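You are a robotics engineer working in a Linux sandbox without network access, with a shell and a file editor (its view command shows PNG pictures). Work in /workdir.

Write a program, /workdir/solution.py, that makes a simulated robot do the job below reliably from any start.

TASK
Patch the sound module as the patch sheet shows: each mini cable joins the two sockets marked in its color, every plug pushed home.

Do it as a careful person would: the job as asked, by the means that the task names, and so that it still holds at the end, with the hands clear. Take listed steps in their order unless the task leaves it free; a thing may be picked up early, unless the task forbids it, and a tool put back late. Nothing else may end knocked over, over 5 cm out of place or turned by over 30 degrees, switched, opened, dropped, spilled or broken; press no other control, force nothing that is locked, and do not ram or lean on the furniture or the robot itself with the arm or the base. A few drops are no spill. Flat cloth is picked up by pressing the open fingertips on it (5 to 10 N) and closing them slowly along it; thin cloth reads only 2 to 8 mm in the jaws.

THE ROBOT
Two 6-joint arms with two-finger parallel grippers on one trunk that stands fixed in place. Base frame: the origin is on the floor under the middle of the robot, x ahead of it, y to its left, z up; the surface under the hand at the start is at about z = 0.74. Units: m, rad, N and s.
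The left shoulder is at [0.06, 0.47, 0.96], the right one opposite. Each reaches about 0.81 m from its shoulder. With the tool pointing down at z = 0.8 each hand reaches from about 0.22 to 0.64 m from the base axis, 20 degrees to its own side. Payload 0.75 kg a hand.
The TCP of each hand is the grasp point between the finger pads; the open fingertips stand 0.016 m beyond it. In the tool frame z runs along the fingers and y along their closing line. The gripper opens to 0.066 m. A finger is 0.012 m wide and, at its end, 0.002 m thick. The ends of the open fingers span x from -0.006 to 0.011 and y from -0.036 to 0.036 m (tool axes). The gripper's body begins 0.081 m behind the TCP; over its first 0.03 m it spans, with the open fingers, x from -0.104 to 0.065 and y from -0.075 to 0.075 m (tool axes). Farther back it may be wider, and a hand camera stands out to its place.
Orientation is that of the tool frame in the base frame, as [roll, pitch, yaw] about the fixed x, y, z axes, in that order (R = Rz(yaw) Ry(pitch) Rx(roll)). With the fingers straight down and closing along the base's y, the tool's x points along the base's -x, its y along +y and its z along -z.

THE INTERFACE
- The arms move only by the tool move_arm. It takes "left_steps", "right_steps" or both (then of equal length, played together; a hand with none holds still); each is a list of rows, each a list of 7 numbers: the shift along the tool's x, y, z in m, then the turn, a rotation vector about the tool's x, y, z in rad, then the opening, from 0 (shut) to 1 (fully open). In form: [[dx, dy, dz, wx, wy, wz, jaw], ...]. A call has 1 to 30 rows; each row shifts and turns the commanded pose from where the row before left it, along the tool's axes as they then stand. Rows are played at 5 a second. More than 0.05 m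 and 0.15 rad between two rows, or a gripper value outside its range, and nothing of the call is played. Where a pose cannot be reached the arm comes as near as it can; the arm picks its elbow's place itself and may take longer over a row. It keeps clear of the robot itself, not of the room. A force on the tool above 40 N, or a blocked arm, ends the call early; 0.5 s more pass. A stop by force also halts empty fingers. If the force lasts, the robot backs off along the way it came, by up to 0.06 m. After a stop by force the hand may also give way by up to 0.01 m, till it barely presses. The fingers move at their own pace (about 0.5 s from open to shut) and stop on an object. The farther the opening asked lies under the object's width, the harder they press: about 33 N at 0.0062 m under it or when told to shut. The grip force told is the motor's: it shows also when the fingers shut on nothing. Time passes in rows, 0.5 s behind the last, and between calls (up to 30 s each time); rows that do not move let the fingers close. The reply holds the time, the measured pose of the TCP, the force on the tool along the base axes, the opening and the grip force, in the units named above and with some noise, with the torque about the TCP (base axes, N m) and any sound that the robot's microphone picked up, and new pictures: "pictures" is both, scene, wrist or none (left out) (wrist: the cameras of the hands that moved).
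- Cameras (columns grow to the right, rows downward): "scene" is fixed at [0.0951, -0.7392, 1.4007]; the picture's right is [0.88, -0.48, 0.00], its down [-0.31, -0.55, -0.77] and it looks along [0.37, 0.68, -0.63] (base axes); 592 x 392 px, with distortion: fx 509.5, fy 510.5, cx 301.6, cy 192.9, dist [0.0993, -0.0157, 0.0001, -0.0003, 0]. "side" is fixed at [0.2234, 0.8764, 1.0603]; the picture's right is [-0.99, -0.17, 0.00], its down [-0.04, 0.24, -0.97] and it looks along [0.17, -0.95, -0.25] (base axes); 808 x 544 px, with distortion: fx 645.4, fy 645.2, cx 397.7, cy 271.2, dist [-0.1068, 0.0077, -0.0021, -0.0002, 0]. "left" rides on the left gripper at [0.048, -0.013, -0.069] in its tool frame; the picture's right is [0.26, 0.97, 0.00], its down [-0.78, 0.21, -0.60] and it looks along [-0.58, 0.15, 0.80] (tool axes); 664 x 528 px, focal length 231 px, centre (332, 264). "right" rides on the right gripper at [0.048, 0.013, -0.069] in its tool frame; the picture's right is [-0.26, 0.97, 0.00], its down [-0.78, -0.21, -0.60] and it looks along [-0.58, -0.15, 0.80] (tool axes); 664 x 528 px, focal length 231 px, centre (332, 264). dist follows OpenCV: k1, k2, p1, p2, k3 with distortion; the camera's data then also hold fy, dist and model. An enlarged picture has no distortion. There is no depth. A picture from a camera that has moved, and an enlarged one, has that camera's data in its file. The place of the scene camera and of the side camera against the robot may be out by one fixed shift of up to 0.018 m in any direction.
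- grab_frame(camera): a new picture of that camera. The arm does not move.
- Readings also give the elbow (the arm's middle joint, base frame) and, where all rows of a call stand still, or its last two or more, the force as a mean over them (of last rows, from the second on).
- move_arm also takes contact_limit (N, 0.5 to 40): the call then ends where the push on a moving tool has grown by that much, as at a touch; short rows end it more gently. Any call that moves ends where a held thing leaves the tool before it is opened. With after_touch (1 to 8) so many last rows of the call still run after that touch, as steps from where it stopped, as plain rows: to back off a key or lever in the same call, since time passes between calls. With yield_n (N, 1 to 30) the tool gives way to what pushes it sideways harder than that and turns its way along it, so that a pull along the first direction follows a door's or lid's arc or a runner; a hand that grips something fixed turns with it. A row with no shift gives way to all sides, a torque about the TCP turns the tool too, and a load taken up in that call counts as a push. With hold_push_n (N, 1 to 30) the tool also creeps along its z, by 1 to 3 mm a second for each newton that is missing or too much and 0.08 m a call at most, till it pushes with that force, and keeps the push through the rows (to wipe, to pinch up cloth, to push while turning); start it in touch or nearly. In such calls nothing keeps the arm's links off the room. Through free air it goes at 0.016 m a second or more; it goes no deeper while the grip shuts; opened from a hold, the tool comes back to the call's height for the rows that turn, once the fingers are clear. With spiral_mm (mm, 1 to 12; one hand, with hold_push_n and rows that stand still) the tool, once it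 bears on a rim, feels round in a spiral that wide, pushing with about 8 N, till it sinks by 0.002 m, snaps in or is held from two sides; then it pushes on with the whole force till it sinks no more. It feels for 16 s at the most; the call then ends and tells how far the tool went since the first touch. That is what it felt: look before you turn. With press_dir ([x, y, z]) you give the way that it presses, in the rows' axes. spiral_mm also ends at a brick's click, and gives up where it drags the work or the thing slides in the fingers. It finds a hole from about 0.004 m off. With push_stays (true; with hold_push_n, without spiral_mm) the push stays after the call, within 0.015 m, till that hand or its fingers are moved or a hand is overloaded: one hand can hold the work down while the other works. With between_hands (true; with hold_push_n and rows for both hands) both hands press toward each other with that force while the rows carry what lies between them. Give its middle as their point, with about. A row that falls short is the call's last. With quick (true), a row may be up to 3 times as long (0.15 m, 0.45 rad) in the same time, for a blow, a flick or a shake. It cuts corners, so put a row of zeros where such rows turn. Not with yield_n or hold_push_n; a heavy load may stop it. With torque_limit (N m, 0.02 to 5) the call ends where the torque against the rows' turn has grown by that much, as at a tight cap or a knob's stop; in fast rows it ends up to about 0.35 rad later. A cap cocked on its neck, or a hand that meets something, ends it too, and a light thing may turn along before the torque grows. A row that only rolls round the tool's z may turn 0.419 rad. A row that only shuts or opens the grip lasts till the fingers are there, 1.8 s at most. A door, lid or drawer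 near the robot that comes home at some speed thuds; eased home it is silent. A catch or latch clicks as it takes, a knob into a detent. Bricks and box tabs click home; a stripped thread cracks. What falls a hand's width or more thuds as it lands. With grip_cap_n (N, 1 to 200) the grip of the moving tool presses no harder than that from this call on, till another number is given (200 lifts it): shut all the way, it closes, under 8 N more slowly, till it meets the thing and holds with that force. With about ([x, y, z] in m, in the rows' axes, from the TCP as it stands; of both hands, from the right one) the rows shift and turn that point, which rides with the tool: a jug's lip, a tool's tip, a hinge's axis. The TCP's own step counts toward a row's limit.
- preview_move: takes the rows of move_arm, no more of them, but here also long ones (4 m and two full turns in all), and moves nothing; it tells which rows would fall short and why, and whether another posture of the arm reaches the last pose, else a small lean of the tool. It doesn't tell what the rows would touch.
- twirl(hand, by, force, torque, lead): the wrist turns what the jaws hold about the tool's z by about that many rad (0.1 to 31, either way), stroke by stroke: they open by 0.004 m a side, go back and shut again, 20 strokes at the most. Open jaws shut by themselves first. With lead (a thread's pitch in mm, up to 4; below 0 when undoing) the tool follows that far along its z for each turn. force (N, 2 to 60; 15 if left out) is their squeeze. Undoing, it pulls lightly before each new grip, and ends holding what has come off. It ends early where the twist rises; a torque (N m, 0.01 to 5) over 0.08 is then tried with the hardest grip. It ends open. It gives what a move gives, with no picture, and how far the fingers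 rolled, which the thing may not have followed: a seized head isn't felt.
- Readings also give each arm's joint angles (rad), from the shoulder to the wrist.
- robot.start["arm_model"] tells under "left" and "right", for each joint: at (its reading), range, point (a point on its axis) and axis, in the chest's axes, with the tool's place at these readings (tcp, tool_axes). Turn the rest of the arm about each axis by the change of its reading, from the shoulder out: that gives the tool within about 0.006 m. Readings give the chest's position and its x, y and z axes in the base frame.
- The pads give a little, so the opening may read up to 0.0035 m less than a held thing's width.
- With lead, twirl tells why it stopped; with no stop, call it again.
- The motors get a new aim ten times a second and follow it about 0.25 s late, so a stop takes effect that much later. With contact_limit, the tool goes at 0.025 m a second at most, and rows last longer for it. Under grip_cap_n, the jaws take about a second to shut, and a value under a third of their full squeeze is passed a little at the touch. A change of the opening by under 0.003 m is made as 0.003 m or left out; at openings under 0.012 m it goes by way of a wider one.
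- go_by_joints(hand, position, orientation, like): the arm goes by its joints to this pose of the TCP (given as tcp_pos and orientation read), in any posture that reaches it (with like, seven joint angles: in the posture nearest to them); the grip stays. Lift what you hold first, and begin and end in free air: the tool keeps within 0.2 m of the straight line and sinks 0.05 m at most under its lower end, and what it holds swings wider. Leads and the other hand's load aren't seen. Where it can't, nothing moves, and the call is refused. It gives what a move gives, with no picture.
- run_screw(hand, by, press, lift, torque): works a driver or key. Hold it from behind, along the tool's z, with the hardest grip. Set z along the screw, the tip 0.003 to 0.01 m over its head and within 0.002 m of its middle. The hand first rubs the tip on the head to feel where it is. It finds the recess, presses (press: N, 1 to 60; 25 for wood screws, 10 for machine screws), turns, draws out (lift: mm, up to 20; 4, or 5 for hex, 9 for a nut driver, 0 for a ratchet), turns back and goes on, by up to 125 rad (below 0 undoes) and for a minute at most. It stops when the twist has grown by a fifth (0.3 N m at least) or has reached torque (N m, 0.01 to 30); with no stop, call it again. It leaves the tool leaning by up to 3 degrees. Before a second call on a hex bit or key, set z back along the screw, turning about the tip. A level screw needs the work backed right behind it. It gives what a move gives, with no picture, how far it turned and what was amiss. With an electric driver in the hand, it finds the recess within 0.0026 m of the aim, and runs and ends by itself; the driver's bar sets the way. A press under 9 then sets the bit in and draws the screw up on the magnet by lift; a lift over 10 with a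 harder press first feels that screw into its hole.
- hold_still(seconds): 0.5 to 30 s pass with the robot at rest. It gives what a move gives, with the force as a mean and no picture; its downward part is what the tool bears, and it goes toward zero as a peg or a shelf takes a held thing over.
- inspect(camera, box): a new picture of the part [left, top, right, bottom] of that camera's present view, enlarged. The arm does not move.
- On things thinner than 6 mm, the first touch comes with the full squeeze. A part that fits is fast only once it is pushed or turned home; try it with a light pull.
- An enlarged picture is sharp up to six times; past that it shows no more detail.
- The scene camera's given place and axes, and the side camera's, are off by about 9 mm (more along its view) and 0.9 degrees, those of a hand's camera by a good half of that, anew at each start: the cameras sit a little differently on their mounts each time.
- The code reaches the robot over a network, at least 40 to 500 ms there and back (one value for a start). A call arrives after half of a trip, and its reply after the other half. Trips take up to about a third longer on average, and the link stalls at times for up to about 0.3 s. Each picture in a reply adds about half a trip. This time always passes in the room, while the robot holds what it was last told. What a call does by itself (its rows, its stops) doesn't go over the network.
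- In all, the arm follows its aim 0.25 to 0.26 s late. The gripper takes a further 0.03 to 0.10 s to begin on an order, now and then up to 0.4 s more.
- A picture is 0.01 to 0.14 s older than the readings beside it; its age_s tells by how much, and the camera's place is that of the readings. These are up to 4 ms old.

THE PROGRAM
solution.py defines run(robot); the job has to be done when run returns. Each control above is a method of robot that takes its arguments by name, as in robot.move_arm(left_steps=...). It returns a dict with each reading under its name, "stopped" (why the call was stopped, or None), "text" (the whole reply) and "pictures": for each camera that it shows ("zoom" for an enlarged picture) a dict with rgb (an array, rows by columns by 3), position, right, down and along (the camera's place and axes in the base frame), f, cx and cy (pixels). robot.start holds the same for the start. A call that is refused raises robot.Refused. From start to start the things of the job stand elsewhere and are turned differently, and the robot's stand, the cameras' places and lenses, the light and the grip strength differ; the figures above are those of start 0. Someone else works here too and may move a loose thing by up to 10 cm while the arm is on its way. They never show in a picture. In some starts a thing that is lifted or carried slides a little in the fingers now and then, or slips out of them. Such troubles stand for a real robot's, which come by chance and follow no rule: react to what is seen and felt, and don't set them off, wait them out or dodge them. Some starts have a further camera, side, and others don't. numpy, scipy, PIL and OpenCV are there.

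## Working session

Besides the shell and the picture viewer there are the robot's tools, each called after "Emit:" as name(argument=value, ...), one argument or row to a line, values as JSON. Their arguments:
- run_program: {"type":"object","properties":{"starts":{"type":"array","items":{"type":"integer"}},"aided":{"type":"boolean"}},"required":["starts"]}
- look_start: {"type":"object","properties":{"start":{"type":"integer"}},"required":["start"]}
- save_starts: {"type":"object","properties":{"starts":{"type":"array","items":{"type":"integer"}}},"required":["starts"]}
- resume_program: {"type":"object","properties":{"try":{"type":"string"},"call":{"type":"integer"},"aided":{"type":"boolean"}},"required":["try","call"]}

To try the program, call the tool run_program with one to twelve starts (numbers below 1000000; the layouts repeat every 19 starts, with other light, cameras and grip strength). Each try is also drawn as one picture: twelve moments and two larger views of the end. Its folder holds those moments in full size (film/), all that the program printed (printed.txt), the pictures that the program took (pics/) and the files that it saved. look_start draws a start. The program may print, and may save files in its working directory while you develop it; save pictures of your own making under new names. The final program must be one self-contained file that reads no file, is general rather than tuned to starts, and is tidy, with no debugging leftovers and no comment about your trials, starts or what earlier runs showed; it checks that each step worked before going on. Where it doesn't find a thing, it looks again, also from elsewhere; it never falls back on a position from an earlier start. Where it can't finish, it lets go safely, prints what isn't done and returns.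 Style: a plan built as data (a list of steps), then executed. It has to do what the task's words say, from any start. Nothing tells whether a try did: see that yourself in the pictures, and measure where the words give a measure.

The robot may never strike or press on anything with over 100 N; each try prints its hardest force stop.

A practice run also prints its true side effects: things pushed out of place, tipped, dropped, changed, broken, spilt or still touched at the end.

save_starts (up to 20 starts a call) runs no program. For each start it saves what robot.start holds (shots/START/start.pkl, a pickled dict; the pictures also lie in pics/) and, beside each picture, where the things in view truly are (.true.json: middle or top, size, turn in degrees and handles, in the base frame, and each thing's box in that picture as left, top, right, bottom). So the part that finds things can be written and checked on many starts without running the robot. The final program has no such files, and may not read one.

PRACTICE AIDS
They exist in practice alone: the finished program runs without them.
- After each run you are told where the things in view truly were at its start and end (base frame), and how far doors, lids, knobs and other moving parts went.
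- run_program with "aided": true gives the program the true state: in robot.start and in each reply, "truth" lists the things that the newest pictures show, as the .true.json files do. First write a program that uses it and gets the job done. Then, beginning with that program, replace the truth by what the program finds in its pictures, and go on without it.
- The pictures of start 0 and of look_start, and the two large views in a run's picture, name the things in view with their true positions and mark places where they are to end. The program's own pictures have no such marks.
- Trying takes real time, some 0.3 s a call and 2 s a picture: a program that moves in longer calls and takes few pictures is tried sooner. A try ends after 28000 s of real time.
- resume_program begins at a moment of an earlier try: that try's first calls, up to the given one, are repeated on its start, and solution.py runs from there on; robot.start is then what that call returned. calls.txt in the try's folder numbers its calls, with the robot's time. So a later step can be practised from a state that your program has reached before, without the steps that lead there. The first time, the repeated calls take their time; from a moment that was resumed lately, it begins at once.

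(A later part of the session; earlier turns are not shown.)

```bash
cd /workdir; cat src/i_hold.py
```

```text
# ------------------------------------------------------------- holding plugs

class Hold:
    """A way to hold a plug.

    angle is that between the fingers and the pin, which leans toward the camera; the fingers
    meet the axis so far back from the pin's tip, and so deep along their own length.
    """

    def __init__(self, angle, back, depth):
        self.angle, self.back = np.asarray(angle), back
        self.point = np.array([FINGER_MIDDLE, 0, FINGER_END - depth])

    def tool(self, plug, closing):
        """Tool poses that hold the plug so, once fingers that close along the given directions have squared it."""
        axis, angle = unit(plug[:3, 2] - (closing @ plug[:3, 2])[..., None] * closing), self.angle[..., None]
        z = axis * np.cos(angle) + np.cross(axis, closing) * np.sin(angle)
        axes = np.stack(np.broadcast_arrays(np.cross(closing, z), closing, z), -1)
        return frame(axes, on_axis(plug, self.back) - axes @ self.point)

    def plug(self):
        """The plug's frame in the tool frame."""
        return plug_frame(self.point, about(Y, self.angle)[:, 2], self.back)


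# Holds for plugging in; the flatter ones reach farther.
INSERTS = [Hold(angle * DEG, 0.030, 0.009) for angle in (48, 51.5, 55)]
# A hold that keeps the fingers clear of a cable that curls behind its plug.
BY_THE_FRONT = Hold(75 * DEG, 0.021, 0.008)
PICK_DEPTH, NARROW, ONE_PLUG = 0.0038, 0.024, (0.006, 0.0115)
CABLE, HANGING_Z, CLOSE = 0.3, 1.0, 0.025


class Grip:
    """What a hand holds: a cable's colour and the plug's frame in the tool frame."""

    def __init__(self, colour, plug):
        self.colour, self.plug, self.sightings = colour, plug, []
        self.socket = None  # the socket that the pin is in
        self.evaded = []  # for each try that the cable's other plug has evaded, the way that the hand leant

    def note(self, plug, eye, whole):
        """Take in one more sighting from the eye: the median of the last few counts, till the plug is seen to move.

        One that may not show the pin's tip counts only if there is no better one.
        """
        if length(unit(near_rim(plug, eye) - eye) - unit(near_rim(self.plug, eye) - eye)) > 0.004:
            self.sightings.clear()
        if whole or not self.sightings:
            self.sightings.append(on_axis(plug, np.array([0, BARREL_END])))
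        tip, rear = np.median(self.sightings[-5:], 0)
        self.plug = plug_frame(tip, unit(tip - rear))

    def misfit(self):
        """How far the plug is from sitting as it should for plugging in; up to 1 is good."""
        axis, offset = self.plug[:3, 2], self.plug[:3, 3] - INSERTS[0].point
        return max(abs(np.cross(offset, axis)[1]) / 0.005, abs(offset @ axis - 0.031) / 0.007,
                   abs(np.arctan2(axis[0], axis[2]) / DEG - 48) / 11, abs(axis[1]) / 0.3) if self.sightings else np.inf


def upright(held, point, back, headings):
    """Tool poses, toward the headings, that have a held plug pin down through point, so far back from its tip."""
    axes = aligning(held[:3, 2], -Z)
    axes = about(Z, headings - np.arctan2(axes[1, 2], axes[0, 2])) @ axes
    return frame(axes, point - axes @ on_axis(held, back))


def facing(plug):
    """A frame at the plug's middle with x along its pin and z toward the origin, as far as that goes."""
    middle, x = on_axis(plug, PLUG_MIDDLE), plug[:3, 2]
    y = unit(np.cross(x, middle))
    return frame(np.transpose([x, y, np.cross(x, y)]), middle)


def fit_grip(arm, picture, whole):
    """Measure in a picture how the plug sits in the fingers; tells whether it was seen."""
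    grip, tool, fits = arm.grip, inverse(arm.mount), []
    likeness, between = picture.likeness(grip.colour), tool @ frame(about(X, np.pi / 2))
    for slide in (0, -0.006, 0.006, -0.012, 0.012):
        fits.append(fit_plug(picture, likeness, tool @ grip.plug @ shift(slide * Z), between, (0.002, 0.2), whole))
        if fits[-1][1] > 0.72:
            break
    plug, share = max(fits, key=lambda fit: fit[1])
    g = arm.mount @ plug; print('   grip', round(share, 2), (carry(inverse(g), INSERTS[0].point) * 1e3).round(1), np.degrees(np.arctan2(g[:2, 2], g[2, 2])).round(1))  # DEV
    if share > 0.5:
        grip.note(arm.mount @ plug, arm.mount[:3, 3], whole)
    return share > 0.5


class Handling:
    """Picks a cable up and passes its ends between the hands till both hold them fit to plug in."""

    def __init__(self, rig, survey):
        self.rig, self.survey, self.world, self.arms = rig, survey, rig.world, rig.arms

    def glimpse(self, arm, colour, plug, spread, hanging):
        """The plugs that one picture shows around the expected one, the nearest first."""
        middle = on_axis(plug, PLUG_MIDDLE)
        picture = self.rig.look(arm, middle, 2 * spread + 0.06)
        plane, eye = picture.pose @ facing(inverse(picture.pose) @ plug), picture.pose[:3, 3]
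        swing, scales = (72 * DEG, (0.5, 0.64, 0.8, 1, 1.25, 1.55)) if spread > 0.04 else (36 * DEG, (0.85, 1, 1.18))
        seen = plugs_in(picture, colour, plane, spread, swing, scales, (spread, 0.3) if hanging else (spread / 3, 0.06), hanging)
        seen = [plug for plug in seen if length(np.cross(unit(on_axis(plug, PLUG_MIDDLE) - eye), middle - eye)) < 1.3 * spread]
        return sorted(seen, key=lambda plug: length(on_axis(plug, PLUG_MIDDLE) - middle))

    def sight(self, arm, colour, plug, spreads, hanging=True):
        """The plug that is expected about there, as the hand sees it now; what a wide look finds is looked at closely."""
        for spread in spreads:
            for seen in self.glimpse(arm, colour, plug, spread, hanging)[:2]:
                closer = self.glimpse(arm, colour, seen, CLOSE, hanging) if spread > 0.05 and hanging else [seen]
                if closer:
                    return closer[0]
            print('   not seen', spread)  # DEV
            self.rig.wait(1)
        raise Trouble(f"the {colour} plug is not where it was expected")

    def shut(self, arm, colour, hold, **options):
        self.rig.set_jaw(arm, 0, **options)
        print('   shut', round(arm.opening, 4), arm.force)  # DEV
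        if not ONE_PLUG[0] < arm.opening < ONE_PLUG[1]:
            raise Trouble(f"the {arm.name} hand did not get the {colour} plug alone")
        arm.grip = Grip(colour, hold.plug())

    def see_grip(self, arm, whole=True):
        picture = self.rig.look(arm, carry(arm.pose, on_axis(arm.grip.plug, 0.022)), 0.06)
        if not fit_grip(arm, picture, whole):
            arm.grip.sightings.clear()

    # ---- picking a cable off the table

    def pick_options(self, picture, colour, plug):
        """For each hand its best way to pick a lying plug, as (cost, arm, plug, hold, pose).

        No cable should lie under the fingers, nor across the plug, least of all ahead of the fingers.
        """
        rolls, angles, backs = combinations(np.arange(-30, 31, 10) * DEG, np.arange(75, 126, 10) * DEG, np.linspace(0.021, 0.033, 4))
        flat = plug_frame(on_axis(plug, PLUG_MIDDLE), level(plug[:3, 2]), PLUG_MIDDLE)
        across = np.cross(Z, flat[:3, 2])
        poses = Hold(angles, backs, PICK_DEPTH).tool(flat, about(flat[:3, 2], rolls) @ -across)
        likeness = {name: picture.likeness(name) for name in COLOURS}

        def covered(points, colours):
            pixels = picture.pixel(carry(inverse(picture.pose), points))
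            return np.max([sample(likeness[name], pixels) for name in colours], 0) > 0.6

        along, aside = combinations(np.linspace(-0.008, 0.008, 13), np.r_[-0.016:-0.007:0.001, 0.0075:0.017:0.001])
        clutter = covered(on_axis(plug, backs[:, None] + along) + np.outer(aside, across) - 0.003 * Z, COLOURS).mean(1)
        along = np.arange(0.002, 0.07, 0.001)
        crossed = covered(on_axis(plug, along) + 0.004 * Z, set(COLOURS) - {colour})
        burden = (crossed * np.where(along < backs[:, None] + 0.008, 3, 1)).max(1)
        for arm in self.arms:
            joints, margin = arm.solve(poses)
            costs = (3 * (angles - 85 * DEG) ** 2 + 8 * rolls ** 2 + 40 * abs(backs - 0.028)
                     + 5 * np.tanh(8 * clutter) + burden + length(plug[:3, 3] - arm.shoulder)
                     + crowding(self.world.gaps(arm, joints, NARROW)[:, 1:] - 0.003, 0.025).sum(1)
                     + cramp(np.minimum(margin, arm.solve(shift(0.06 * Z) @ poses)[1]))
                     + self.rig.whim * self.rig.chance.normal())
            best = costs.argmin()
            print('      option', arm.name, costs[best].round(1), clutter[best].round(2), burden[best]) if costs[best] < 9 else 0  # DEV
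            yield costs[best], arm, plug, Hold(angles[best], backs[best], PICK_DEPTH), poses[best]

    def pick(self, colour):
        """Find the cable, pick it up by one of its plugs and lift it till the other one hangs free."""
        self.world.hanging = None
        for picture, plugs in self.survey.search(colour):
            options = [option for plug in plugs for option in self.pick_options(picture, colour, plug)]
            cost, arm, plug, hold, pose = min(options, key=lambda option: option[0])
            print('   pick', [round(float(o[0]), 2) for o in options], arm.name, plug[:3, 3].round(3), np.degrees(hold.angle).round(), hold.back)  # DEV
            if cost < 17:
                break
        else:
            raise Trouble(f"no {colour} plug was found within reach")
        other = self.rig.other(arm)
        arm.jaw = NARROW / FULL_OPENING
        self.rig.route({arm: arm.solve(shift(0.05 * Z) @ pose)[0], other: other.home})
        self.touch_down(arm, self.come_over(arm, colour, plug, hold) + 0.002)
        self.rig.set_jaw(arm, 0, grip_cap_n=14)
        if arm.opening > ONE_PLUG[1]:
            self.pass_over_neighbour(arm)
        self.rig.straight(arm, shift(0.01 * Z) @ arm.pose, pace=0.35)
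        self.shut(arm, colour, hold, grip_cap_n=200)
        # Drawn forward first, the plug comes out from under a cable that lies across it.
        draws = np.linspace(0, 0.06, 7)
        poses = shift(np.outer(draws, level(plug[:3, 2])) + 0.02 * Z) @ arm.pose
        joints, margin = arm.solve(poses)
        room = np.minimum(self.world.gaps(arm, joints)[:, 1:].min(1), margin)
        self.rig.straight(arm, poses[(draws + 5 * np.minimum.accumulate(room).clip(None, 0.02)).argmax()], pace=0.35)
        self.rig.straight(arm, shift(0.05 * Z) @ arm.pose)
        self.lift(arm)
        self.see_grip(arm)

    def come_over(self, arm, colour, plug, hold):
        """By sight, bring the open fingers a little above a lying plug; tells how far they have to sink then."""
        first = plug
        for tries in range(7):
            if abs(plug[2, 2]) < 0.25:
                plug = plug_frame(on_axis(plug, PLUG_MIDDLE), level(plug[:3, 2]), PLUG_MIDDLE)
            plug = self.sight(arm, colour, plug, (CLOSE, 0.045, 0.07), hanging=False)
            if length(level(plug[:3, 2]) - level(first[:3, 2])) > 20 * DEG:
                raise Trouble(f"the {colour} plug has been moved")
            way = on_axis(plug, hold.back) + 0.009 * Z - carry(arm.pose, hold.point)
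            misses = way @ level(plug[:3, 2]) / 0.004, way @ arm.pose[:3, 1] / 0.005, way[2] / 0.005
            print('   over', (np.array(misses) * (4, 5, 5)).round(1), plug[:3, 3].round(4), plug[:3, 2].round(2), arm.force)  # DEV
            if length(np.array(misses)) < max(1, 0.3 * tries + 0.1):
                return 0.009 - way[2]
            if length(way[:2]) > 0.01:
                way[2] += 0.016
            self.rig.straight(arm, shift(way) @ arm.pose, pace=0.45)
        raise Trouble(f"the {arm.name} hand does not get over the {colour} plug")

    def touch_down(self, arm, distance):
        """Lower the fingertips till they rest lightly on the table."""
        z = arm.pose[2, 3]  # DEV
        self.rig.press(arm, shift(np.outer((0.4, 0.8, 1, 1), -distance * Z)) @ arm.pose, (0, 1, 2, -2))
        print('   touch', round((z - arm.pose[2, 3]) * 1e3, 1), arm.pose[2, 3].round(4), arm.force)  # DEV

    def pass_over_neighbour(self, arm):
        """Another cable is caught beside the plug: narrow the fingers above it, so that they come down inside it."""
        low = arm.pose
        print('   neighbour', round(arm.opening, 4))  # DEV
        self.rig.set_jaw(arm, 0.018)
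        for _ in range(4):
            if arm.pose[2, 3] < low[2, 3] + 0.0035:
                self.rig.straight(arm, shift(0.0055 * Z) @ low)
        self.rig.set_jaw(arm, 0.0115)
        self.touch_down(arm, arm.pose[2, 3] - low[2, 3] + 0.002)
        self.rig.set_jaw(arm, 0)

    def lift(self, arm):
        """Raise the held end, as nearly straight up as the arm can, till the cable hangs clear."""
        outward = level(arm.pose[:3, 3] - arm.shoulder)
        pitches, reaches = combinations(np.arange(0, 131, 10) * DEG, np.arange(-0.15, 0.151, 0.03))
        poses = frame(about(np.cross(outward, Z), pitches) @ arm.pose[:3, :3],
                      (*arm.pose[:2, 3], HANGING_Z + 0.27) + np.outer(reaches, outward))
        self.rig.route({arm: self.rig.cheapest(arm, poses, pitches + 15 * abs(reaches), "up")})

    # ---- taking the hanging end

    def middle(self):
        """Where the hands meet: over the module, so that a cable that slips lands within reach."""
        return np.array([np.clip(self.world.panel[0, 3] - 0.07, 0.31, 0.44), 0, HANGING_Z])

    def presenting(self, arm):
        """Joints that hold the cable's end so that its other plug hangs in the middle.

        One finger is above the other, so a pull cannot swivel the plug, and the cable leaves on the robot's side.
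        """
        turns, pitches, rolls = combinations(np.arange(20, 101, 10) * DEG, np.arange(50, 101, 10) * DEG, np.arange(60, 106, 15) * DEG)
        axes = attitude(-arm.side * turns, pitches, arm.side * rolls)
        cable_end = self.middle() + (0, 0.02 * arm.side, CABLE + 0.01) + 0.02 * axes @ arm.grip.plug[:3, 2]
        poses = frame(axes, cable_end - axes @ on_axis(arm.grip.plug, PLUG_END))
        costs = 0.5 * abs(turns - 60 * DEG) + abs(pitches - 80 * DEG) + abs(rolls - 90 * DEG)
        return self.rig.cheapest(arm, poses, costs, "the middle", further=lambda joints: 0.5 * abs(joints - arm.joints).max(1))

    def letting_hang(self, arm, hanging):
        """Joints that hold the plug pin down at a place."""
        outward, turns = level(hanging - arm.shoulder), np.arange(-70, 71, 10) * DEG
        poses = upright(arm.grip.plug, hanging, PLUG_MIDDLE, np.arctan2(outward[1], outward[0]) + turns)
        costs = abs(turns) + 3 * cramp(arm.solve(shift(-0.06 * Z) @ np.array([poses, retracted(poses, 0.07)]))[1].min(0))
        return self.rig.cheapest(arm, poses, costs, "the middle", further=lambda joints: 0.3 * abs(joints - arm.joints).max(1))

    def approach(self, arm, plug, hold, distance, inertia):
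        """Joints that stand a distance short of holding a hanging plug, with the hand clear of its cable."""
        other = self.rig.other(arm)
        turns, leans = combinations(np.arange(-70, 71, 10) * DEG, np.arange(-35, 36, 7) * DEG)
        sideways = unit(np.cross(-plug[:3, 2], about(Z, turns) @ level(plug[:3, 3] - arm.shoulder)))
        poses = hold.tool(plug, np.cos(leans)[:, None] * sideways + np.outer(np.sin(leans), plug[:3, 2]))
        body = hand_spheres(arm.side, FULL_OPENING)[:BODY_SPHERES]
        centres = body[:, :3] @ np.swapaxes(poses[:, :3, :3], 1, 2) + poses[:, None, :3, 3]
        rear = on_axis(plug, 0.065)
        cable = np.vstack([np.linspace(rear, end, 20) for end in (self.middle() + CABLE * Z, rear + 0.2 * Z, on_axis(plug, 0.14))])
        gaps = (length(centres[:, :, None] - cable) - body[:, 3:]).min((1, 2))
        costs = (7 * (1 - gaps / 0.065).clip(0) ** 2 + 3 * leans ** 2 + 0.5 * turns ** 2 + 2 * cramp(arm.solve(poses)[1] / 1.3)
                 + sum(3 * (1 - length(poses[:, :3, 0] - way) / 0.7).clip(0) for way in other.grip.evaded[-2:]))

        def further(joints):
            near = arm.solve(retracted(arm.links(joints)[0], -distance))[0]
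            gaps = gap_between((arm, other), (np.array([joints, near]), other.joints)).min(0)
            return inertia * abs(joints - arm.joints).max(1) + 5 * crowding(gaps, 0.05)

        j = self.rig.cheapest(arm, retracted(poses, distance), costs, "the hanging plug", further=further); k = abs(arm.solve(retracted(poses, distance))[0] - j).sum(1).argmin(); print('   approach', round(turns[k] / DEG), round(leans[k] / DEG), round(gaps[k], 3), j.round(2), plug[:3, 3].round(3), plug[:3, 2].round(2)); return j  # DEV
        return self.rig.cheapest(arm, retracted(poses, distance), costs, "the hanging plug", further=further)

    def come_round(self, arm, colour, plug, hold):
        """By sight, bring the open fingers round a hanging plug."""
        first, dodges = plug, 0
        for tries in range(8):
            before, plug = plug, self.sight(arm, colour, plug, (CLOSE, 0.045, 0.08))
            dodges += tries > 1 and length(on_axis(plug, hold.back) - on_axis(before, hold.back)) > 0.011
            if dodges > 1 or length(plug[:3, 2] - first[:3, 2]) > 30 * DEG:
                raise Trouble(f"the {arm.name} hand pushes the {colour} plug away")
            offset = carry(inverse(arm.pose), on_axis(plug, hold.back)) - hold.point
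            pose = hold.tool(plug, arm.pose[:3, 1])
            turn = length(rotation_vector(inverse(arm.pose) @ pose)) if tries < 4 else 0
            misses = offset @ about(Y, hold.angle) / (0.003, 0.007, 0.0035)
            print('   home', (offset @ about(Y, hold.angle) * 1e3).round(1), round(turn / DEG, 1), plug[:3, 2].round(2), arm.force)  # DEV
            if max(length(misses), turn / (4 * DEG)) < max(1, 0.3 * tries + 0.1):
                return
            if turn < 2.5 * DEG:
                pose = arm.pose @ shift(offset)
            if length(offset) > 0.04 or abs(offset[1]) > arm.opening / 2 - 0.012:
                pose = retracted(pose, 0.022)
            self.rig.straight(arm, pose, pace=0.45)
        raise Trouble(f"the {arm.name} hand does not get round the {colour} plug")

    def let_hang(self, taker, holder):
        """Bring the taker's end down and let it hang. A cable keeps its bends, so it is first drawn nearly straight."""
        self.rig.route({holder: self.presenting(holder), taker: self.letting_hang(taker, self.middle() + (0, 0.02 * holder.side, 0.04))})
        top, bottom = carry(holder.pose, on_axis(holder.grip.plug, PLUG_END + 0.01)), carry(taker.pose, on_axis(taker.grip.plug, PLUG_END))
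        self.rig.straight(taker, shift(top - (CABLE - 0.008) * Z - bottom) @ taker.pose, contact_limit=14)
        print('   stretched', (top - bottom).round(3), round(taker.opening, 4), taker.force, holder.force)  # DEV
        taker.grip, holder.grip.evaded = None, []
        self.rig.set_jaw(taker, FULL_OPENING)
        self.rig.straight(taker, retracted(taker.pose, 0.08))
        return self.sight(taker, holder.grip.colour, plug_frame(top - (CABLE - 0.01) * Z, -Z, PLUG_END), (0.06, 0.12))

    def find_hanging(self, taker, holder, hold):
        """Hold the cable up in the middle and find its free plug; a curled cable hangs less far down."""
        taker.jaw = 1.0
        for rise, distance in ((0, 0.14), (0.09, 0.17), (0, 0.22)):
            plug = plug_frame(self.middle() + rise * Z, -Z, PLUG_MIDDLE)
            goals = {} if rise or distance > 0.2 else {holder: self.presenting(holder)}
            self.rig.route({**goals, taker: self.approach(taker, plug, hold, distance, 0 if goals else 0.4)}, floor=HANGING_Z + 0.22)
            self.rig.wait(1.5)
            with contextlib.suppress(Trouble):
                return self.sight(taker, holder.grip.colour, plug, (0.08, 0.14))
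            self.rig.check_grips()
        raise Trouble("the cable's free plug was not seen")

    def take_hanging(self, taker, hold):
        """Let the cable hang from the other hand, and take its free end."""
        holder = self.rig.other(taker)
        grip, top = holder.grip, self.middle() + CABLE * Z
        if len(grip.evaded) % 3 == 2 and not taker.grip:
            hold = BY_THE_FRONT
        self.world.hanging = box_along(self.middle(), top, 0.02)
        plug = self.let_hang(taker, holder) if taker.grip else self.find_hanging(taker, holder, hold)
        self.world.hanging = box_along(plug[:3, 3], top, 0.015)
        self.rig.route({taker: self.approach(taker, plug, hold, 0.08, 0.4)})
        grip.evaded.append(taker.pose[:3, 0])
        self.come_round(taker, grip.colour, plug, hold)
        self.shut(taker, grip.colour, hold)
        grip.evaded, self.world.hanging = [], None
        self.rig.straight(taker, shift(0.045 * Z) @ retracted(taker.pose, 0.02))
        self.see_grip(taker)

    def spread(self):
        """Hold both ends side by side and leaning forward, so that the slack falls away from the hands."""
        self.rig.route({arm: arm.solve(frame(attitude(-35 * DEG * arm.side, 15 * DEG), self.middle() + (0, 0.105 * arm.side, 0.08)))[0]
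                        for arm in self.arms})

    def lay_down(self):
        """Let go of a held cable, low over the table beside the module."""
        for arm in sorted(self.arms, key=lambda arm: arm.pose[2, 3]):
            if arm.grip and not self.rig.other(arm).grip and arm.grip.colour not in self.world.entered.values():
                self.lift(arm)
                place = self.survey.places()[arm.side < 0]
                for distance in (0.3, 0.04):
                    self.rig.route({arm: self.survey.view(arm, place, distance)})
            if arm.grip:
                self.rig.dropped[arm.grip.colour], arm.grip = arm.pose[:3, 3], None
                self.rig.set_jaw(arm, NARROW)
                self.rig.withdraw(arm, 0.06)
```

```bash
cd /workdir; cat src/j_socket.py src/k_job.py src/l_run.py
```

```text
# ---------------------------------------------------------------- plugging in

End = collections.namedtuple("End", "arm socket hold cost")
# The pin's tip hovers over the panel; depths at which it is in the mouth, surely inside, at the spring, and home.
HOVER, IN_MOUTH, INSIDE, AT_SPRING, HOME = 0.009, 0.0008, 0.004, 0.008, 0.0134
OVERLOOK = shift((-0.055, 0, 0.08))
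# How far beyond the hole to aim, try after try: a picture tells distances least well.
AIMS = np.array([-0.3, -0.3, -1.5, 0.9, -0.3, -2.7, 2.1]) / 1000
# Once the tip has landed, row by row: the further depth that is asked, and a wiggle of the hand's roll.
WIGGLE = np.transpose([np.linspace(0, 0.004, 9), 0.05 * np.sin(np.arange(9) * np.pi / 2)])


def stations(seats):
    """Where a hand passes that plugs in: at its seat, over it, and on its way back."""
    return np.array([seats, OVERLOOK @ seats, retracted(seats, 0.03), retracted(seats, 0.08)])


class Patching:
    """Puts a cable's two pins into their sockets and pushes them home.

    Neither is pushed home before both are in, so that a cable can always be lifted off and gripped anew.
    """

    def __init__(self, rig, handling):
        self.rig, self.handling, self.world, self.arms = rig, handling, rig.world, rig.arms
        self.order = ()
        self.panel_seen = {}  # for each arm, the panel's pose as its camera last saw it

    def seats(self, arm, socket, held, standing=None):
        """Tool poses that have a held plug home in a socket, and their costs; other plugs are standing in some sockets."""
        headings = np.arange(-110, 111, 5) * DEG
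        poses = upright(held, self.world.socket(socket), PIN, headings)
        joints, margins = arm.solve(stations(poses))
        standing = set(self.world.entered if standing is None else standing) - {socket}
        gaps = self.world.gaps(arm, joints, 0.02, self.world.boxes(standing)).min(0)
        # A push is commanded well below the seat, and the robot refuses commands near its own body.
        gaps = np.c_[gaps, self.world.gaps(arm, arm.solve(shift(-0.06 * Z) @ poses)[0], 0.02, BODY)]
        return poses, (2 * crowding(gaps, 0.025).sum(1) + 3 * cramp((margins.min(0) + 0.05) / 1.75)
                       + 0.5 * (headings - joints[0, :, 0]) ** 2 + 0.3 * headings ** 2)

    def share_out(self, sockets, standing=None):
        """A cable's ends, each with its best hold and that hold's cost: the left socket goes to the left hand."""
        return [min((End(arm, socket, hold, self.seats(arm, socket, hold.plug(), standing)[1].min()) for hold in INSERTS),
                    key=lambda end: end.cost + 6 * end.hold.angle)
                for arm, socket in zip(self.arms, sorted(sockets, key=lambda socket: socket[::-1]))]

    def choose_order(self):
        """Sort the cables from left to right and from the back, unless another order leaves the hands much more room."""
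        wiring = self.world.wiring
        plain = sorted(wiring, key=lambda colour: max((column, -row) for row, column in wiring[colour]))

        @functools.cache
        def cost(colour, earlier):
            ends = self.share_out(wiring[colour], [socket for other in earlier for socket in wiring[other]])
            return sum(end.cost ** 2 for end in ends) + 4 * (colour != plain[len(earlier)])

        self.order = min(itertools.permutations(plain),
                         key=lambda order: sum(cost(colour, frozenset(order[:k])) for k, colour in enumerate(order)))
        print('   order', self.order)  # DEV

    def ready(self, end):
        """Whether a hand holds its plug so that it can put it into its socket; less will do once the other plug is home."""
        grip = end.arm.grip
        if not grip:
            return False
        allowed = 2 if self.world.seated.intersection(self.world.wiring[grip.colour]) else 1
        return grip.misfit() < allowed and self.seats(end.arm, end.socket, grip.plug)[1].min() < allowed * max(9, 2 * end.cost)

    def take_ends(self, ends):
        """Pass the held cable between the hands till both are ready."""
        for _ in range(5):
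            unready = [end for end in ends if not self.ready(end)]
            if not unready:
                return
            end = min(unready, key=lambda end: (bool(end.arm.grip), end.arm.pose[2, 3]))
            self.handling.take_hanging(end.arm, end.hold)
        raise Trouble("the plugs sit badly in the hands")

    def hover(self, ends):
        """Bring the hands over their sockets, so that both have room to go down; a hand whose pin is in stays."""
        if all(arm.grip for arm in self.arms) and max(arm.pose[2, 3] for arm in self.arms) > HANGING_Z + 0.15:
            self.handling.spread()
        options = []
        for end in ends:
            arm = end.arm
            if arm.grip and arm.grip.socket:
                options.append((arm.pose[None], np.zeros(1)))
                continue
            arm.jaw = 0 if arm.grip else NARROW / FULL_OPENING
            poses, costs = self.seats(arm, end.socket, arm.grip.plug if self.ready(end) else end.hold.plug())
            best = np.argsort(costs + self.rig.whim * self.rig.chance.normal(size=len(costs)))[:14]
            options.append((poses[best], costs[best]))
        left, right = (arm.solve(stations(poses))[0] for arm, (poses, _) in zip(self.arms, options))
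        gaps = gap_between(self.arms, (left[[0, 0, 1, 3], :, None], right[[0, 1, 1, 0], None])).min(0)
        costs = options[0][1][:, None] + options[1][1] + 6 * crowding(gaps, 0.035)
        if costs.min() == np.inf:
            raise Trouble("the hands cannot reach the sockets")
        print('   hover', costs.min().round(2), gaps.flat[costs.argmin()].round(3))  # DEV
        goals = {arm: arm.solve(OVERLOOK @ poses[best])[0]
                 for arm, (poses, _), best in zip(self.arms, options, np.unravel_index(costs.argmin(), costs.shape))
                 if not (arm.grip and arm.grip.socket)}
        self.rig.route(goals)
        for end in ends:
            if end.arm in goals:
                self.see_panel(end.arm, end.socket)

    def see_panel(self, arm, socket):
        """Find the panel afresh in a wide picture, if need be from farther back; notices when the module has been moved."""
        marks = [(PANEL.dot(seated) + 0.014 * Z, self.world.entered[seated]) for seated in self.world.seated]
        for spread in (0.05, 0.15):
            picture = self.rig.look(arm, self.world.socket(socket) + 0.02 * Z, 0.3 + spread)
            guesses = frame(about(X, np.array([0, 4, -4]) * DEG)) @ inverse(picture.pose) @ self.world.panel
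            sightings = (PANEL.find(picture, guess, spread, marks) for guess in guesses)
            seen = next((seen for seen in sightings if seen is not None), None)
            if seen is not None:
                self.panel_seen[arm] = picture.pose @ seen
                print('   panel', ((self.panel_seen[arm] - self.world.panel)[:3, 3] * 1e3).round(1), PANEL.last[1], round(PANEL.last[2], 2))  # DEV
                if length(carry(self.panel_seen[arm], PANEL.dot(socket)) - self.world.socket(socket)) < 0.04:
                    return
                self.world.place_panel([levelled(picture.pose, seen)])
                raise Trouble("the module has moved")
            print('   panel not seen')  # DEV
            self.rig.withdraw(arm, 0.05)
        raise Trouble("the panel was not seen")

    def at_socket(self, arm, socket):
        """The tool's pose relative to a socket, as the panel was last seen."""
        return inverse(self.panel_seen[arm] @ shift(PANEL.dot(socket))) @ arm.pose

    def see_socket(self, arm, socket, held):
        """A close picture of a socket and of a plug that is held so; the panel is found in it afresh."""
        target = (carry(self.panel_seen[arm], PANEL.dot(socket)) + carry(arm.pose, on_axis(held, 0.005))) / 2
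        for size, spread in ((0.14, 0.015), (0.3, 0.02)):
            picture = self.rig.look(arm, target, size)
            seen = PANEL.find(picture, inverse(picture.pose) @ self.panel_seen[arm], spread)
            if seen is not None:
                self.panel_seen[arm] = picture.pose @ seen
                return picture
        raise Trouble("the panel was lost from sight")

    def see_pin(self, arm, socket, whole=True):
        """The held plug's frame relative to its socket, from a new picture; whole means that its tip is in the open."""
        if not fit_grip(arm, self.see_socket(arm, socket, arm.grip.plug), whole):
            self.handling.see_grip(arm, whole)
        p = self.at_socket(arm, socket) @ arm.grip.plug; print('   pin', (p[:3, 3] * 1e3).round(1), np.degrees(p[:2, 2]).round(1), PANEL.last[1], round(PANEL.last[2], 2), arm.force, len(arm.grip.sightings))  # DEV
        return self.at_socket(arm, socket) @ arm.grip.plug

    def depth(self, arm, socket, held):
        """How deep the pin of a standing plug is in its socket, from the line of sight to its barrel's rim."""
        tool = self.at_socket(arm, socket)
        eye = carry(tool, arm.mount[:3, 3])
        sight = near_rim(tool @ held, eye) - eye
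        return PIN - eye[2] - sight[2] * (length(eye[:2]) - BARREL_RADIUS) / length(sight[:2])

    def bring(self, arm, socket, held, height):
        """Move the hand so that a plug which is held so stands square, with its tip at a height over the socket."""
        plug, way = arm.pose @ held, height * Z - (self.at_socket(arm, socket) @ held)[:3, 3]
        turn = frame(aligning(plug[:3, 2], -self.panel_seen[arm][:3, 2]), plug[:3, 3] + self.world.panel[:3, :3] @ way)
        self.rig.straight(arm, turn @ shift(-plug[:3, 3]) @ arm.pose, pace=0.4)
        self.panel_seen[arm] = shift((self.world.panel - self.panel_seen[arm])[:3, :3] @ way) @ self.panel_seen[arm]

    def line_up(self, arm, socket):
        """By sight, bring the pin's tip a little over the socket with the plug square to the panel."""
        for height in (0.03, HOVER, HOVER, HOVER):
            self.bring(arm, socket, arm.grip.plug, height)
            pin = self.see_pin(arm, socket)
            if arm.grip.misfit() > 2:
                raise Trouble(f"the {arm.grip.colour} plug has shifted in the {arm.name} hand")
            if length(pin[:3, 3] - HOVER * Z) < 0.005 and length(pin[:2, 2]) < 2.5 * DEG:
                return

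    def steering(self, arm):
        """Joint turns that move the pin's tip.

        First for a metre along each of the panel's axes, by the shoulder and the wrist; then for a metre down by
        the shoulder alone, and how far that takes the tip aside. The other joints rest, and so add no play.
        """
        tip, rear = ((arm.slopes(point) @ self.world.panel[:3, :3]).T for point in on_axis(arm.grip.plug, np.array([0, 0.003])))
        down = SHOULDER / -tip[2, 1]
        return np.linalg.pinv(np.vstack([tip * (SHOULDER + WRIST), (rear - tip) * WRIST]))[:, :3], down, tip @ down + Z

    def peck(self, arm, socket, aim):
        """Aim the tip with the wrist, land it with the shoulder alone, and wiggle it in; tells where it has got to."""
        for left in range(6, -1, -1):
            way = aim - (self.at_socket(arm, socket) @ arm.grip.plug)[:3, 3]
            steer, down, drift = self.steering(arm)
            turns = steer @ way
            height, miss = min(-way[2], turns[1] / down[1]), length((way + drift * way[2])[:2])
            print('      aim', ((way + drift * way[2])[:2] * 1e3).round(1), round(height * 1e3, 1), (turns * 1e3).round(1), arm.looseness[1].round(2))  # DEV
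            if not left or (miss < 0.0008 and height > 0.0035):
                break
            if height > 0.0035:
                self.rig.nudge(arm, np.outer((0.5, 1), turns * WRIST))
            else:  # up, and a little down again to take up the shoulder's play
                self.rig.nudge(arm, np.outer(height - HOVER - np.array([0.002, 0.002, 0]), down))
            self.see_pin(arm, socket)
        landing = down * (0.0015 - way[2])
        q = arm.joints  # DEV
        self.rig.nudge(arm, np.vstack([0.6 * landing, landing + WIGGLE @ (steer @ -Z, np.eye(6)[5])]), free=False)
        print('      peck', ((arm.joints - q) * 1e3).round(1), ((landing + WIGGLE[-1, 0] * steer @ -Z) * 1e3).round(1), (arm.lead * 1e3).round(1))  # DEV
        return self.see_pin(arm, socket, whole=False)

    def drive(self, arm, socket, depth, force):
        """Push the pin toward a depth in its socket, with the fingers centred over that; tells whether it snapped in."""
        pin = self.at_socket(arm, socket) @ arm.grip.plug
        way = np.r_[-0.7 * on_axis(pin, 0.03)[:2].clip(-0.004, 0.004), -depth - pin[2, 3]]
        poses = shift(np.outer((0.4, 0.8, 1, 1, 1, 1, 1), self.world.panel[:3, :3] @ way)) @ arm.pose
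        reply = self.rig.press(arm, poses, force * np.array([0.25, 0.6, 1, 1, 1, 0.5, 0]))
        print('   drive', force, "snap" in reply["text"], (way * 1e3).round(1), arm.force)  # DEV
        return "snap" in reply["text"]

    def enter(self, end):
        """Get the pin into its socket, as far as it goes freely."""
        arm, socket, error = end.arm, end.socket, np.zeros(3)
        self.line_up(arm, socket)
        for beyond in AIMS:
            sight = self.at_socket(arm, socket)[:3, :3] @ (arm.grip.plug - arm.mount)[:3, 3]
            print('    try', beyond * 1e3, (error * 1e3).round(1))  # DEV
            pin = self.peck(arm, socket, beyond * level(sight) + error)
            if pin[2, 3] > -IN_MOUTH:
                # The tip rests on the panel, so its seen height shows how far its distance is misjudged.
                error = 0.7 * min(pin[2, 3], 0.0008) * sight / sight[2]
            elif length(pin[:2, 3]) < 0.0035 and (pin[2, 3] > -1.1 * INSIDE or length(on_axis(pin, 0.03)[:2]) > 0.0015):
                self.drive(arm, socket, AT_SPRING, 5)
                pin = self.see_pin(arm, socket, whole=False)
            if pin[2, 3] < -INSIDE and length(pin[:2, 3]) < 0.0045:
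                self.world.entered[socket], arm.grip.socket = arm.grip.colour, socket
                self.world.panel[:2, 3] += (carry(arm.pose, arm.grip.plug[:3, 3]) - self.world.socket(socket))[:2] / 2
                return
            if length(pin[:2, 2]) > 5 * DEG or length(pin[:2, 3]) > 0.009:
                self.line_up(arm, socket)
        raise Trouble(f"the {arm.grip.colour} plug did not find its socket")

    def see_standing(self, arm, socket, held):
        """How deep the plug that should stand in a socket is in it; None if there is none."""
        picture = self.see_socket(arm, socket, held)
        likeness = picture.likeness(self.world.entered[socket])
        for depth in (AT_SPRING, PIN, INSIDE):
            plug = inverse(self.at_socket(arm, socket) @ arm.mount) @ plug_frame(np.zeros(3), -Z, depth)
            plug, share = fit_plug(picture, likeness, plug, facing(plug), (0.002, 0.1), False)
            pin = self.at_socket(arm, socket) @ arm.mount @ plug
            print('   standing', round(share, 2), (pin[:3, 3] * 1e3).round(1), np.degrees(pin[:2, 2]).round(1), round(self.depth(arm, socket, arm.mount @ plug) * 1e3, 1))  # DEV
            if share > 0.5 and length(on_axis(pin, PIN)[:2]) < 0.005 and length(pin[:2, 2]) < 20 * DEG:
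                return self.depth(arm, socket, arm.mount @ plug)
        return None

    def take_standing(self, end):
        """Grip a plug that stands in its socket, unless the hand holds it already."""
        arm, socket, held = end.arm, end.socket, end.hold.plug()
        if arm.grip:
            return
        colour, short = self.world.entered[socket], shift(0.022 * Z) @ held
        self.bring(arm, socket, short, -AT_SPRING)
        depth = self.see_standing(arm, socket, short)
        if depth is None:
            self.world.forget(socket)
            raise Trouble(f"the {colour} plug no longer stands in its socket")
        for _ in range(4):
            self.bring(arm, socket, held, -depth)
            self.see_socket(arm, socket, held)
            plug = inverse(self.at_socket(arm, socket)) @ plug_frame(np.zeros(3), -Z, depth)
            print('   regrip', ((on_axis(plug, 0.03) - on_axis(held, 0.03)) * 1e3).round(1))  # DEV
            if length(on_axis(plug, 0.03) - on_axis(held, 0.03)) < 0.0025:
                break
        self.handling.shut(arm, colour, end.hold)
        arm.grip.plug, arm.grip.socket = plug, socket

    def let_go(self, arm):
        arm.grip = None
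        self.rig.set_jaw(arm, NARROW)

    def push_home(self, end):
        """Push the entered plug till it snaps in, and let go of it. One that jams is gripped anew: it rights itself."""
        arm, socket = end.arm, end.socket
        colour = self.world.entered[socket]
        for force in (30, 34, 37):
            self.take_standing(end)
            pin = self.see_pin(arm, socket, whole=False)
            if pin[2, 3] > -INSIDE / 2 or length(pin[:2, 3]) > 0.007:
                arm.grip.socket = None
                self.world.forget(socket)
                raise Trouble(f"the {colour} plug has left its socket")
            if not self.drive(arm, socket, PIN, force):
                self.see_pin(arm, socket, whole=False)
                depth = self.depth(arm, socket, arm.grip.plug)
                print('   depth', round(depth * 1e3, 1))  # DEV
                if depth < HOME:
                    if depth > 1.5 * INSIDE:
                        self.let_go(arm)
                    continue
            self.see_pin(arm, socket, whole=False); print('   depth', round(self.depth(arm, socket, arm.grip.plug) * 1e3, 1))  # DEV
            self.world.seated.add(socket)
            self.let_go(arm)
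            self.rig.withdraw(arm, 0.08)
            return
        raise Trouble(f"the {colour} plug did not go home")

    def draw_out(self, end):
        """Take a plug straight out of its socket again; lets go of one that stays."""
        arm, socket = end.arm, end.socket
        self.take_standing(end)
        for force in (6, 12, 20):
            if socket in self.world.seated:
                poses = shift(np.outer((0.4, 0.8, 1, 1), PIN * Z)) @ arm.pose
                if "pop" in self.rig.press(arm, poses, -force * np.array([0.3, 0.7, 1, 0]))["text"]:
                    self.world.seated.remove(socket)
        if socket in self.world.seated:
            self.let_go(arm)
            raise Trouble(f"the {self.world.entered[socket]} plug does not come out")
        arm.grip.socket = None
        self.world.forget(socket)
        self.rig.straight(arm, shift(0.05 * Z) @ arm.pose, pace=0.35)
        self.handling.see_grip(arm)


# -------------------------------------------------------------------- the job

Step = collections.namedtuple("Step", "subject action arguments", defaults=[()])
PATIENCE = 12


class Job:
    """Builds the plan from the present state of things, and anew after every trouble."""

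    def __init__(self, robot):
        self.world = World()
        self.rig = Rig(robot, self.world)
        self.arms = self.rig.arms
        self.survey = Survey(self.rig)
        self.handling = Handling(self.rig, self.survey)
        self.patching = Patching(self.rig, self.handling)
        self.troubles = collections.Counter()

    def cable_steps(self, colour):
        """The steps that are left for one cable."""
        patching, sockets = self.patching, self.world.wiring[colour]
        if self.world.seated.issuperset(sockets):
            return []
        ends = patching.share_out(sockets)
        held = [end for end in ends if end.arm.grip and end.arm.grip.colour == colour]
        entered = [end for end in ends if end.socket in self.world.entered]
        steps = []
        if not all(end in entered or (end in held and patching.ready(end)) for end in ends):
            if entered:
                steps = [(patching.hover, ends)] * (entered[0] not in held) + [(patching.draw_out, entered.pop())]
            elif not held:
                steps = [(self.handling.pick, colour)]
            steps.append((patching.take_ends, ends))
        if not all(end in entered and end in held for end in ends):
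            steps.append((patching.hover, ends))
        steps += [(patching.enter, end) for end in ends if end not in entered]
        steps += [(patching.push_home, end) for end in ends[::-1] if end not in entered or end.socket not in self.world.seated]
        return [Step(colour, action, arguments) for action, *arguments in steps]

    def plan(self):
        """The steps that are left; what has given too much trouble is left out."""
        if not self.patching.order:
            steps = [Step("survey", action) for action in
                     (self.survey.find_module, self.survey.read_sheet, self.survey.find_cables, self.patching.choose_order)]
        else:
            steps = [step for colour in self.patching.order for step in self.cable_steps(colour)]
        return [step for step in steps if self.troubles[step.subject] < PATIENCE]

    def recover(self, subject):
        """Get the hands clear of whatever went wrong, and see what they still hold."""
        for arm in self.arms:
            low = arm.pose[2, 3] < PANEL_Z + 0.07
            if arm.grip and not arm.grip.socket:
                self.rig.set_jaw(arm, 0, grip_cap_n=200)
                if low:
                    self.rig.straight(arm, shift(0.04 * Z) @ arm.pose, pace=0.35)
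                self.handling.see_grip(arm)
            elif not arm.grip and (low or arm.jaw == 0 or self.rig.other(arm).grip):
                self.rig.set_jaw(arm, max(NARROW, arm.opening), grip_cap_n=200)
                self.rig.withdraw(arm, 0.06)
        if self.troubles[subject] >= PATIENCE:
            self.handling.lay_down()

    def perform(self, steps):
        """Carry steps out till one goes wrong."""
        for step in steps:
            self.rig.whim = 0.3 * min(self.troubles[step.subject], 4)
            try:
                step.action(*step.arguments)
            except (Trouble, self.rig.robot.Refused) as trouble:
                print(f"{step.subject}: {trouble}")
                self.troubles[step.subject] += 1
                for _ in range(3):
                    with contextlib.suppress(Trouble, self.rig.robot.Refused):
                        return self.recover(step.subject)
                return

    def finish(self):
        """Let go of everything, park the hands and tell what is not done."""
        self.perform([Step("parking", self.handling.lay_down)])
        for arm in self.arms:
            arm.grip, arm.jaw = None, 1.0
        self.perform([Step("parking", self.rig.route, ({arm: arm.home for arm in self.arms},))])
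        if not self.world.wiring:
            print("Not done: the module and its patch sheet could not be made out.")
        for colour, sockets in self.world.wiring.items():
            if not all(socket in self.world.seated for socket in sockets):
                print(f"Not done: the {colour} cable is not patched.")


def run(robot):
    job = Job(robot)
    while plan := job.plan():
        job.perform(plan)
    job.finish()
```

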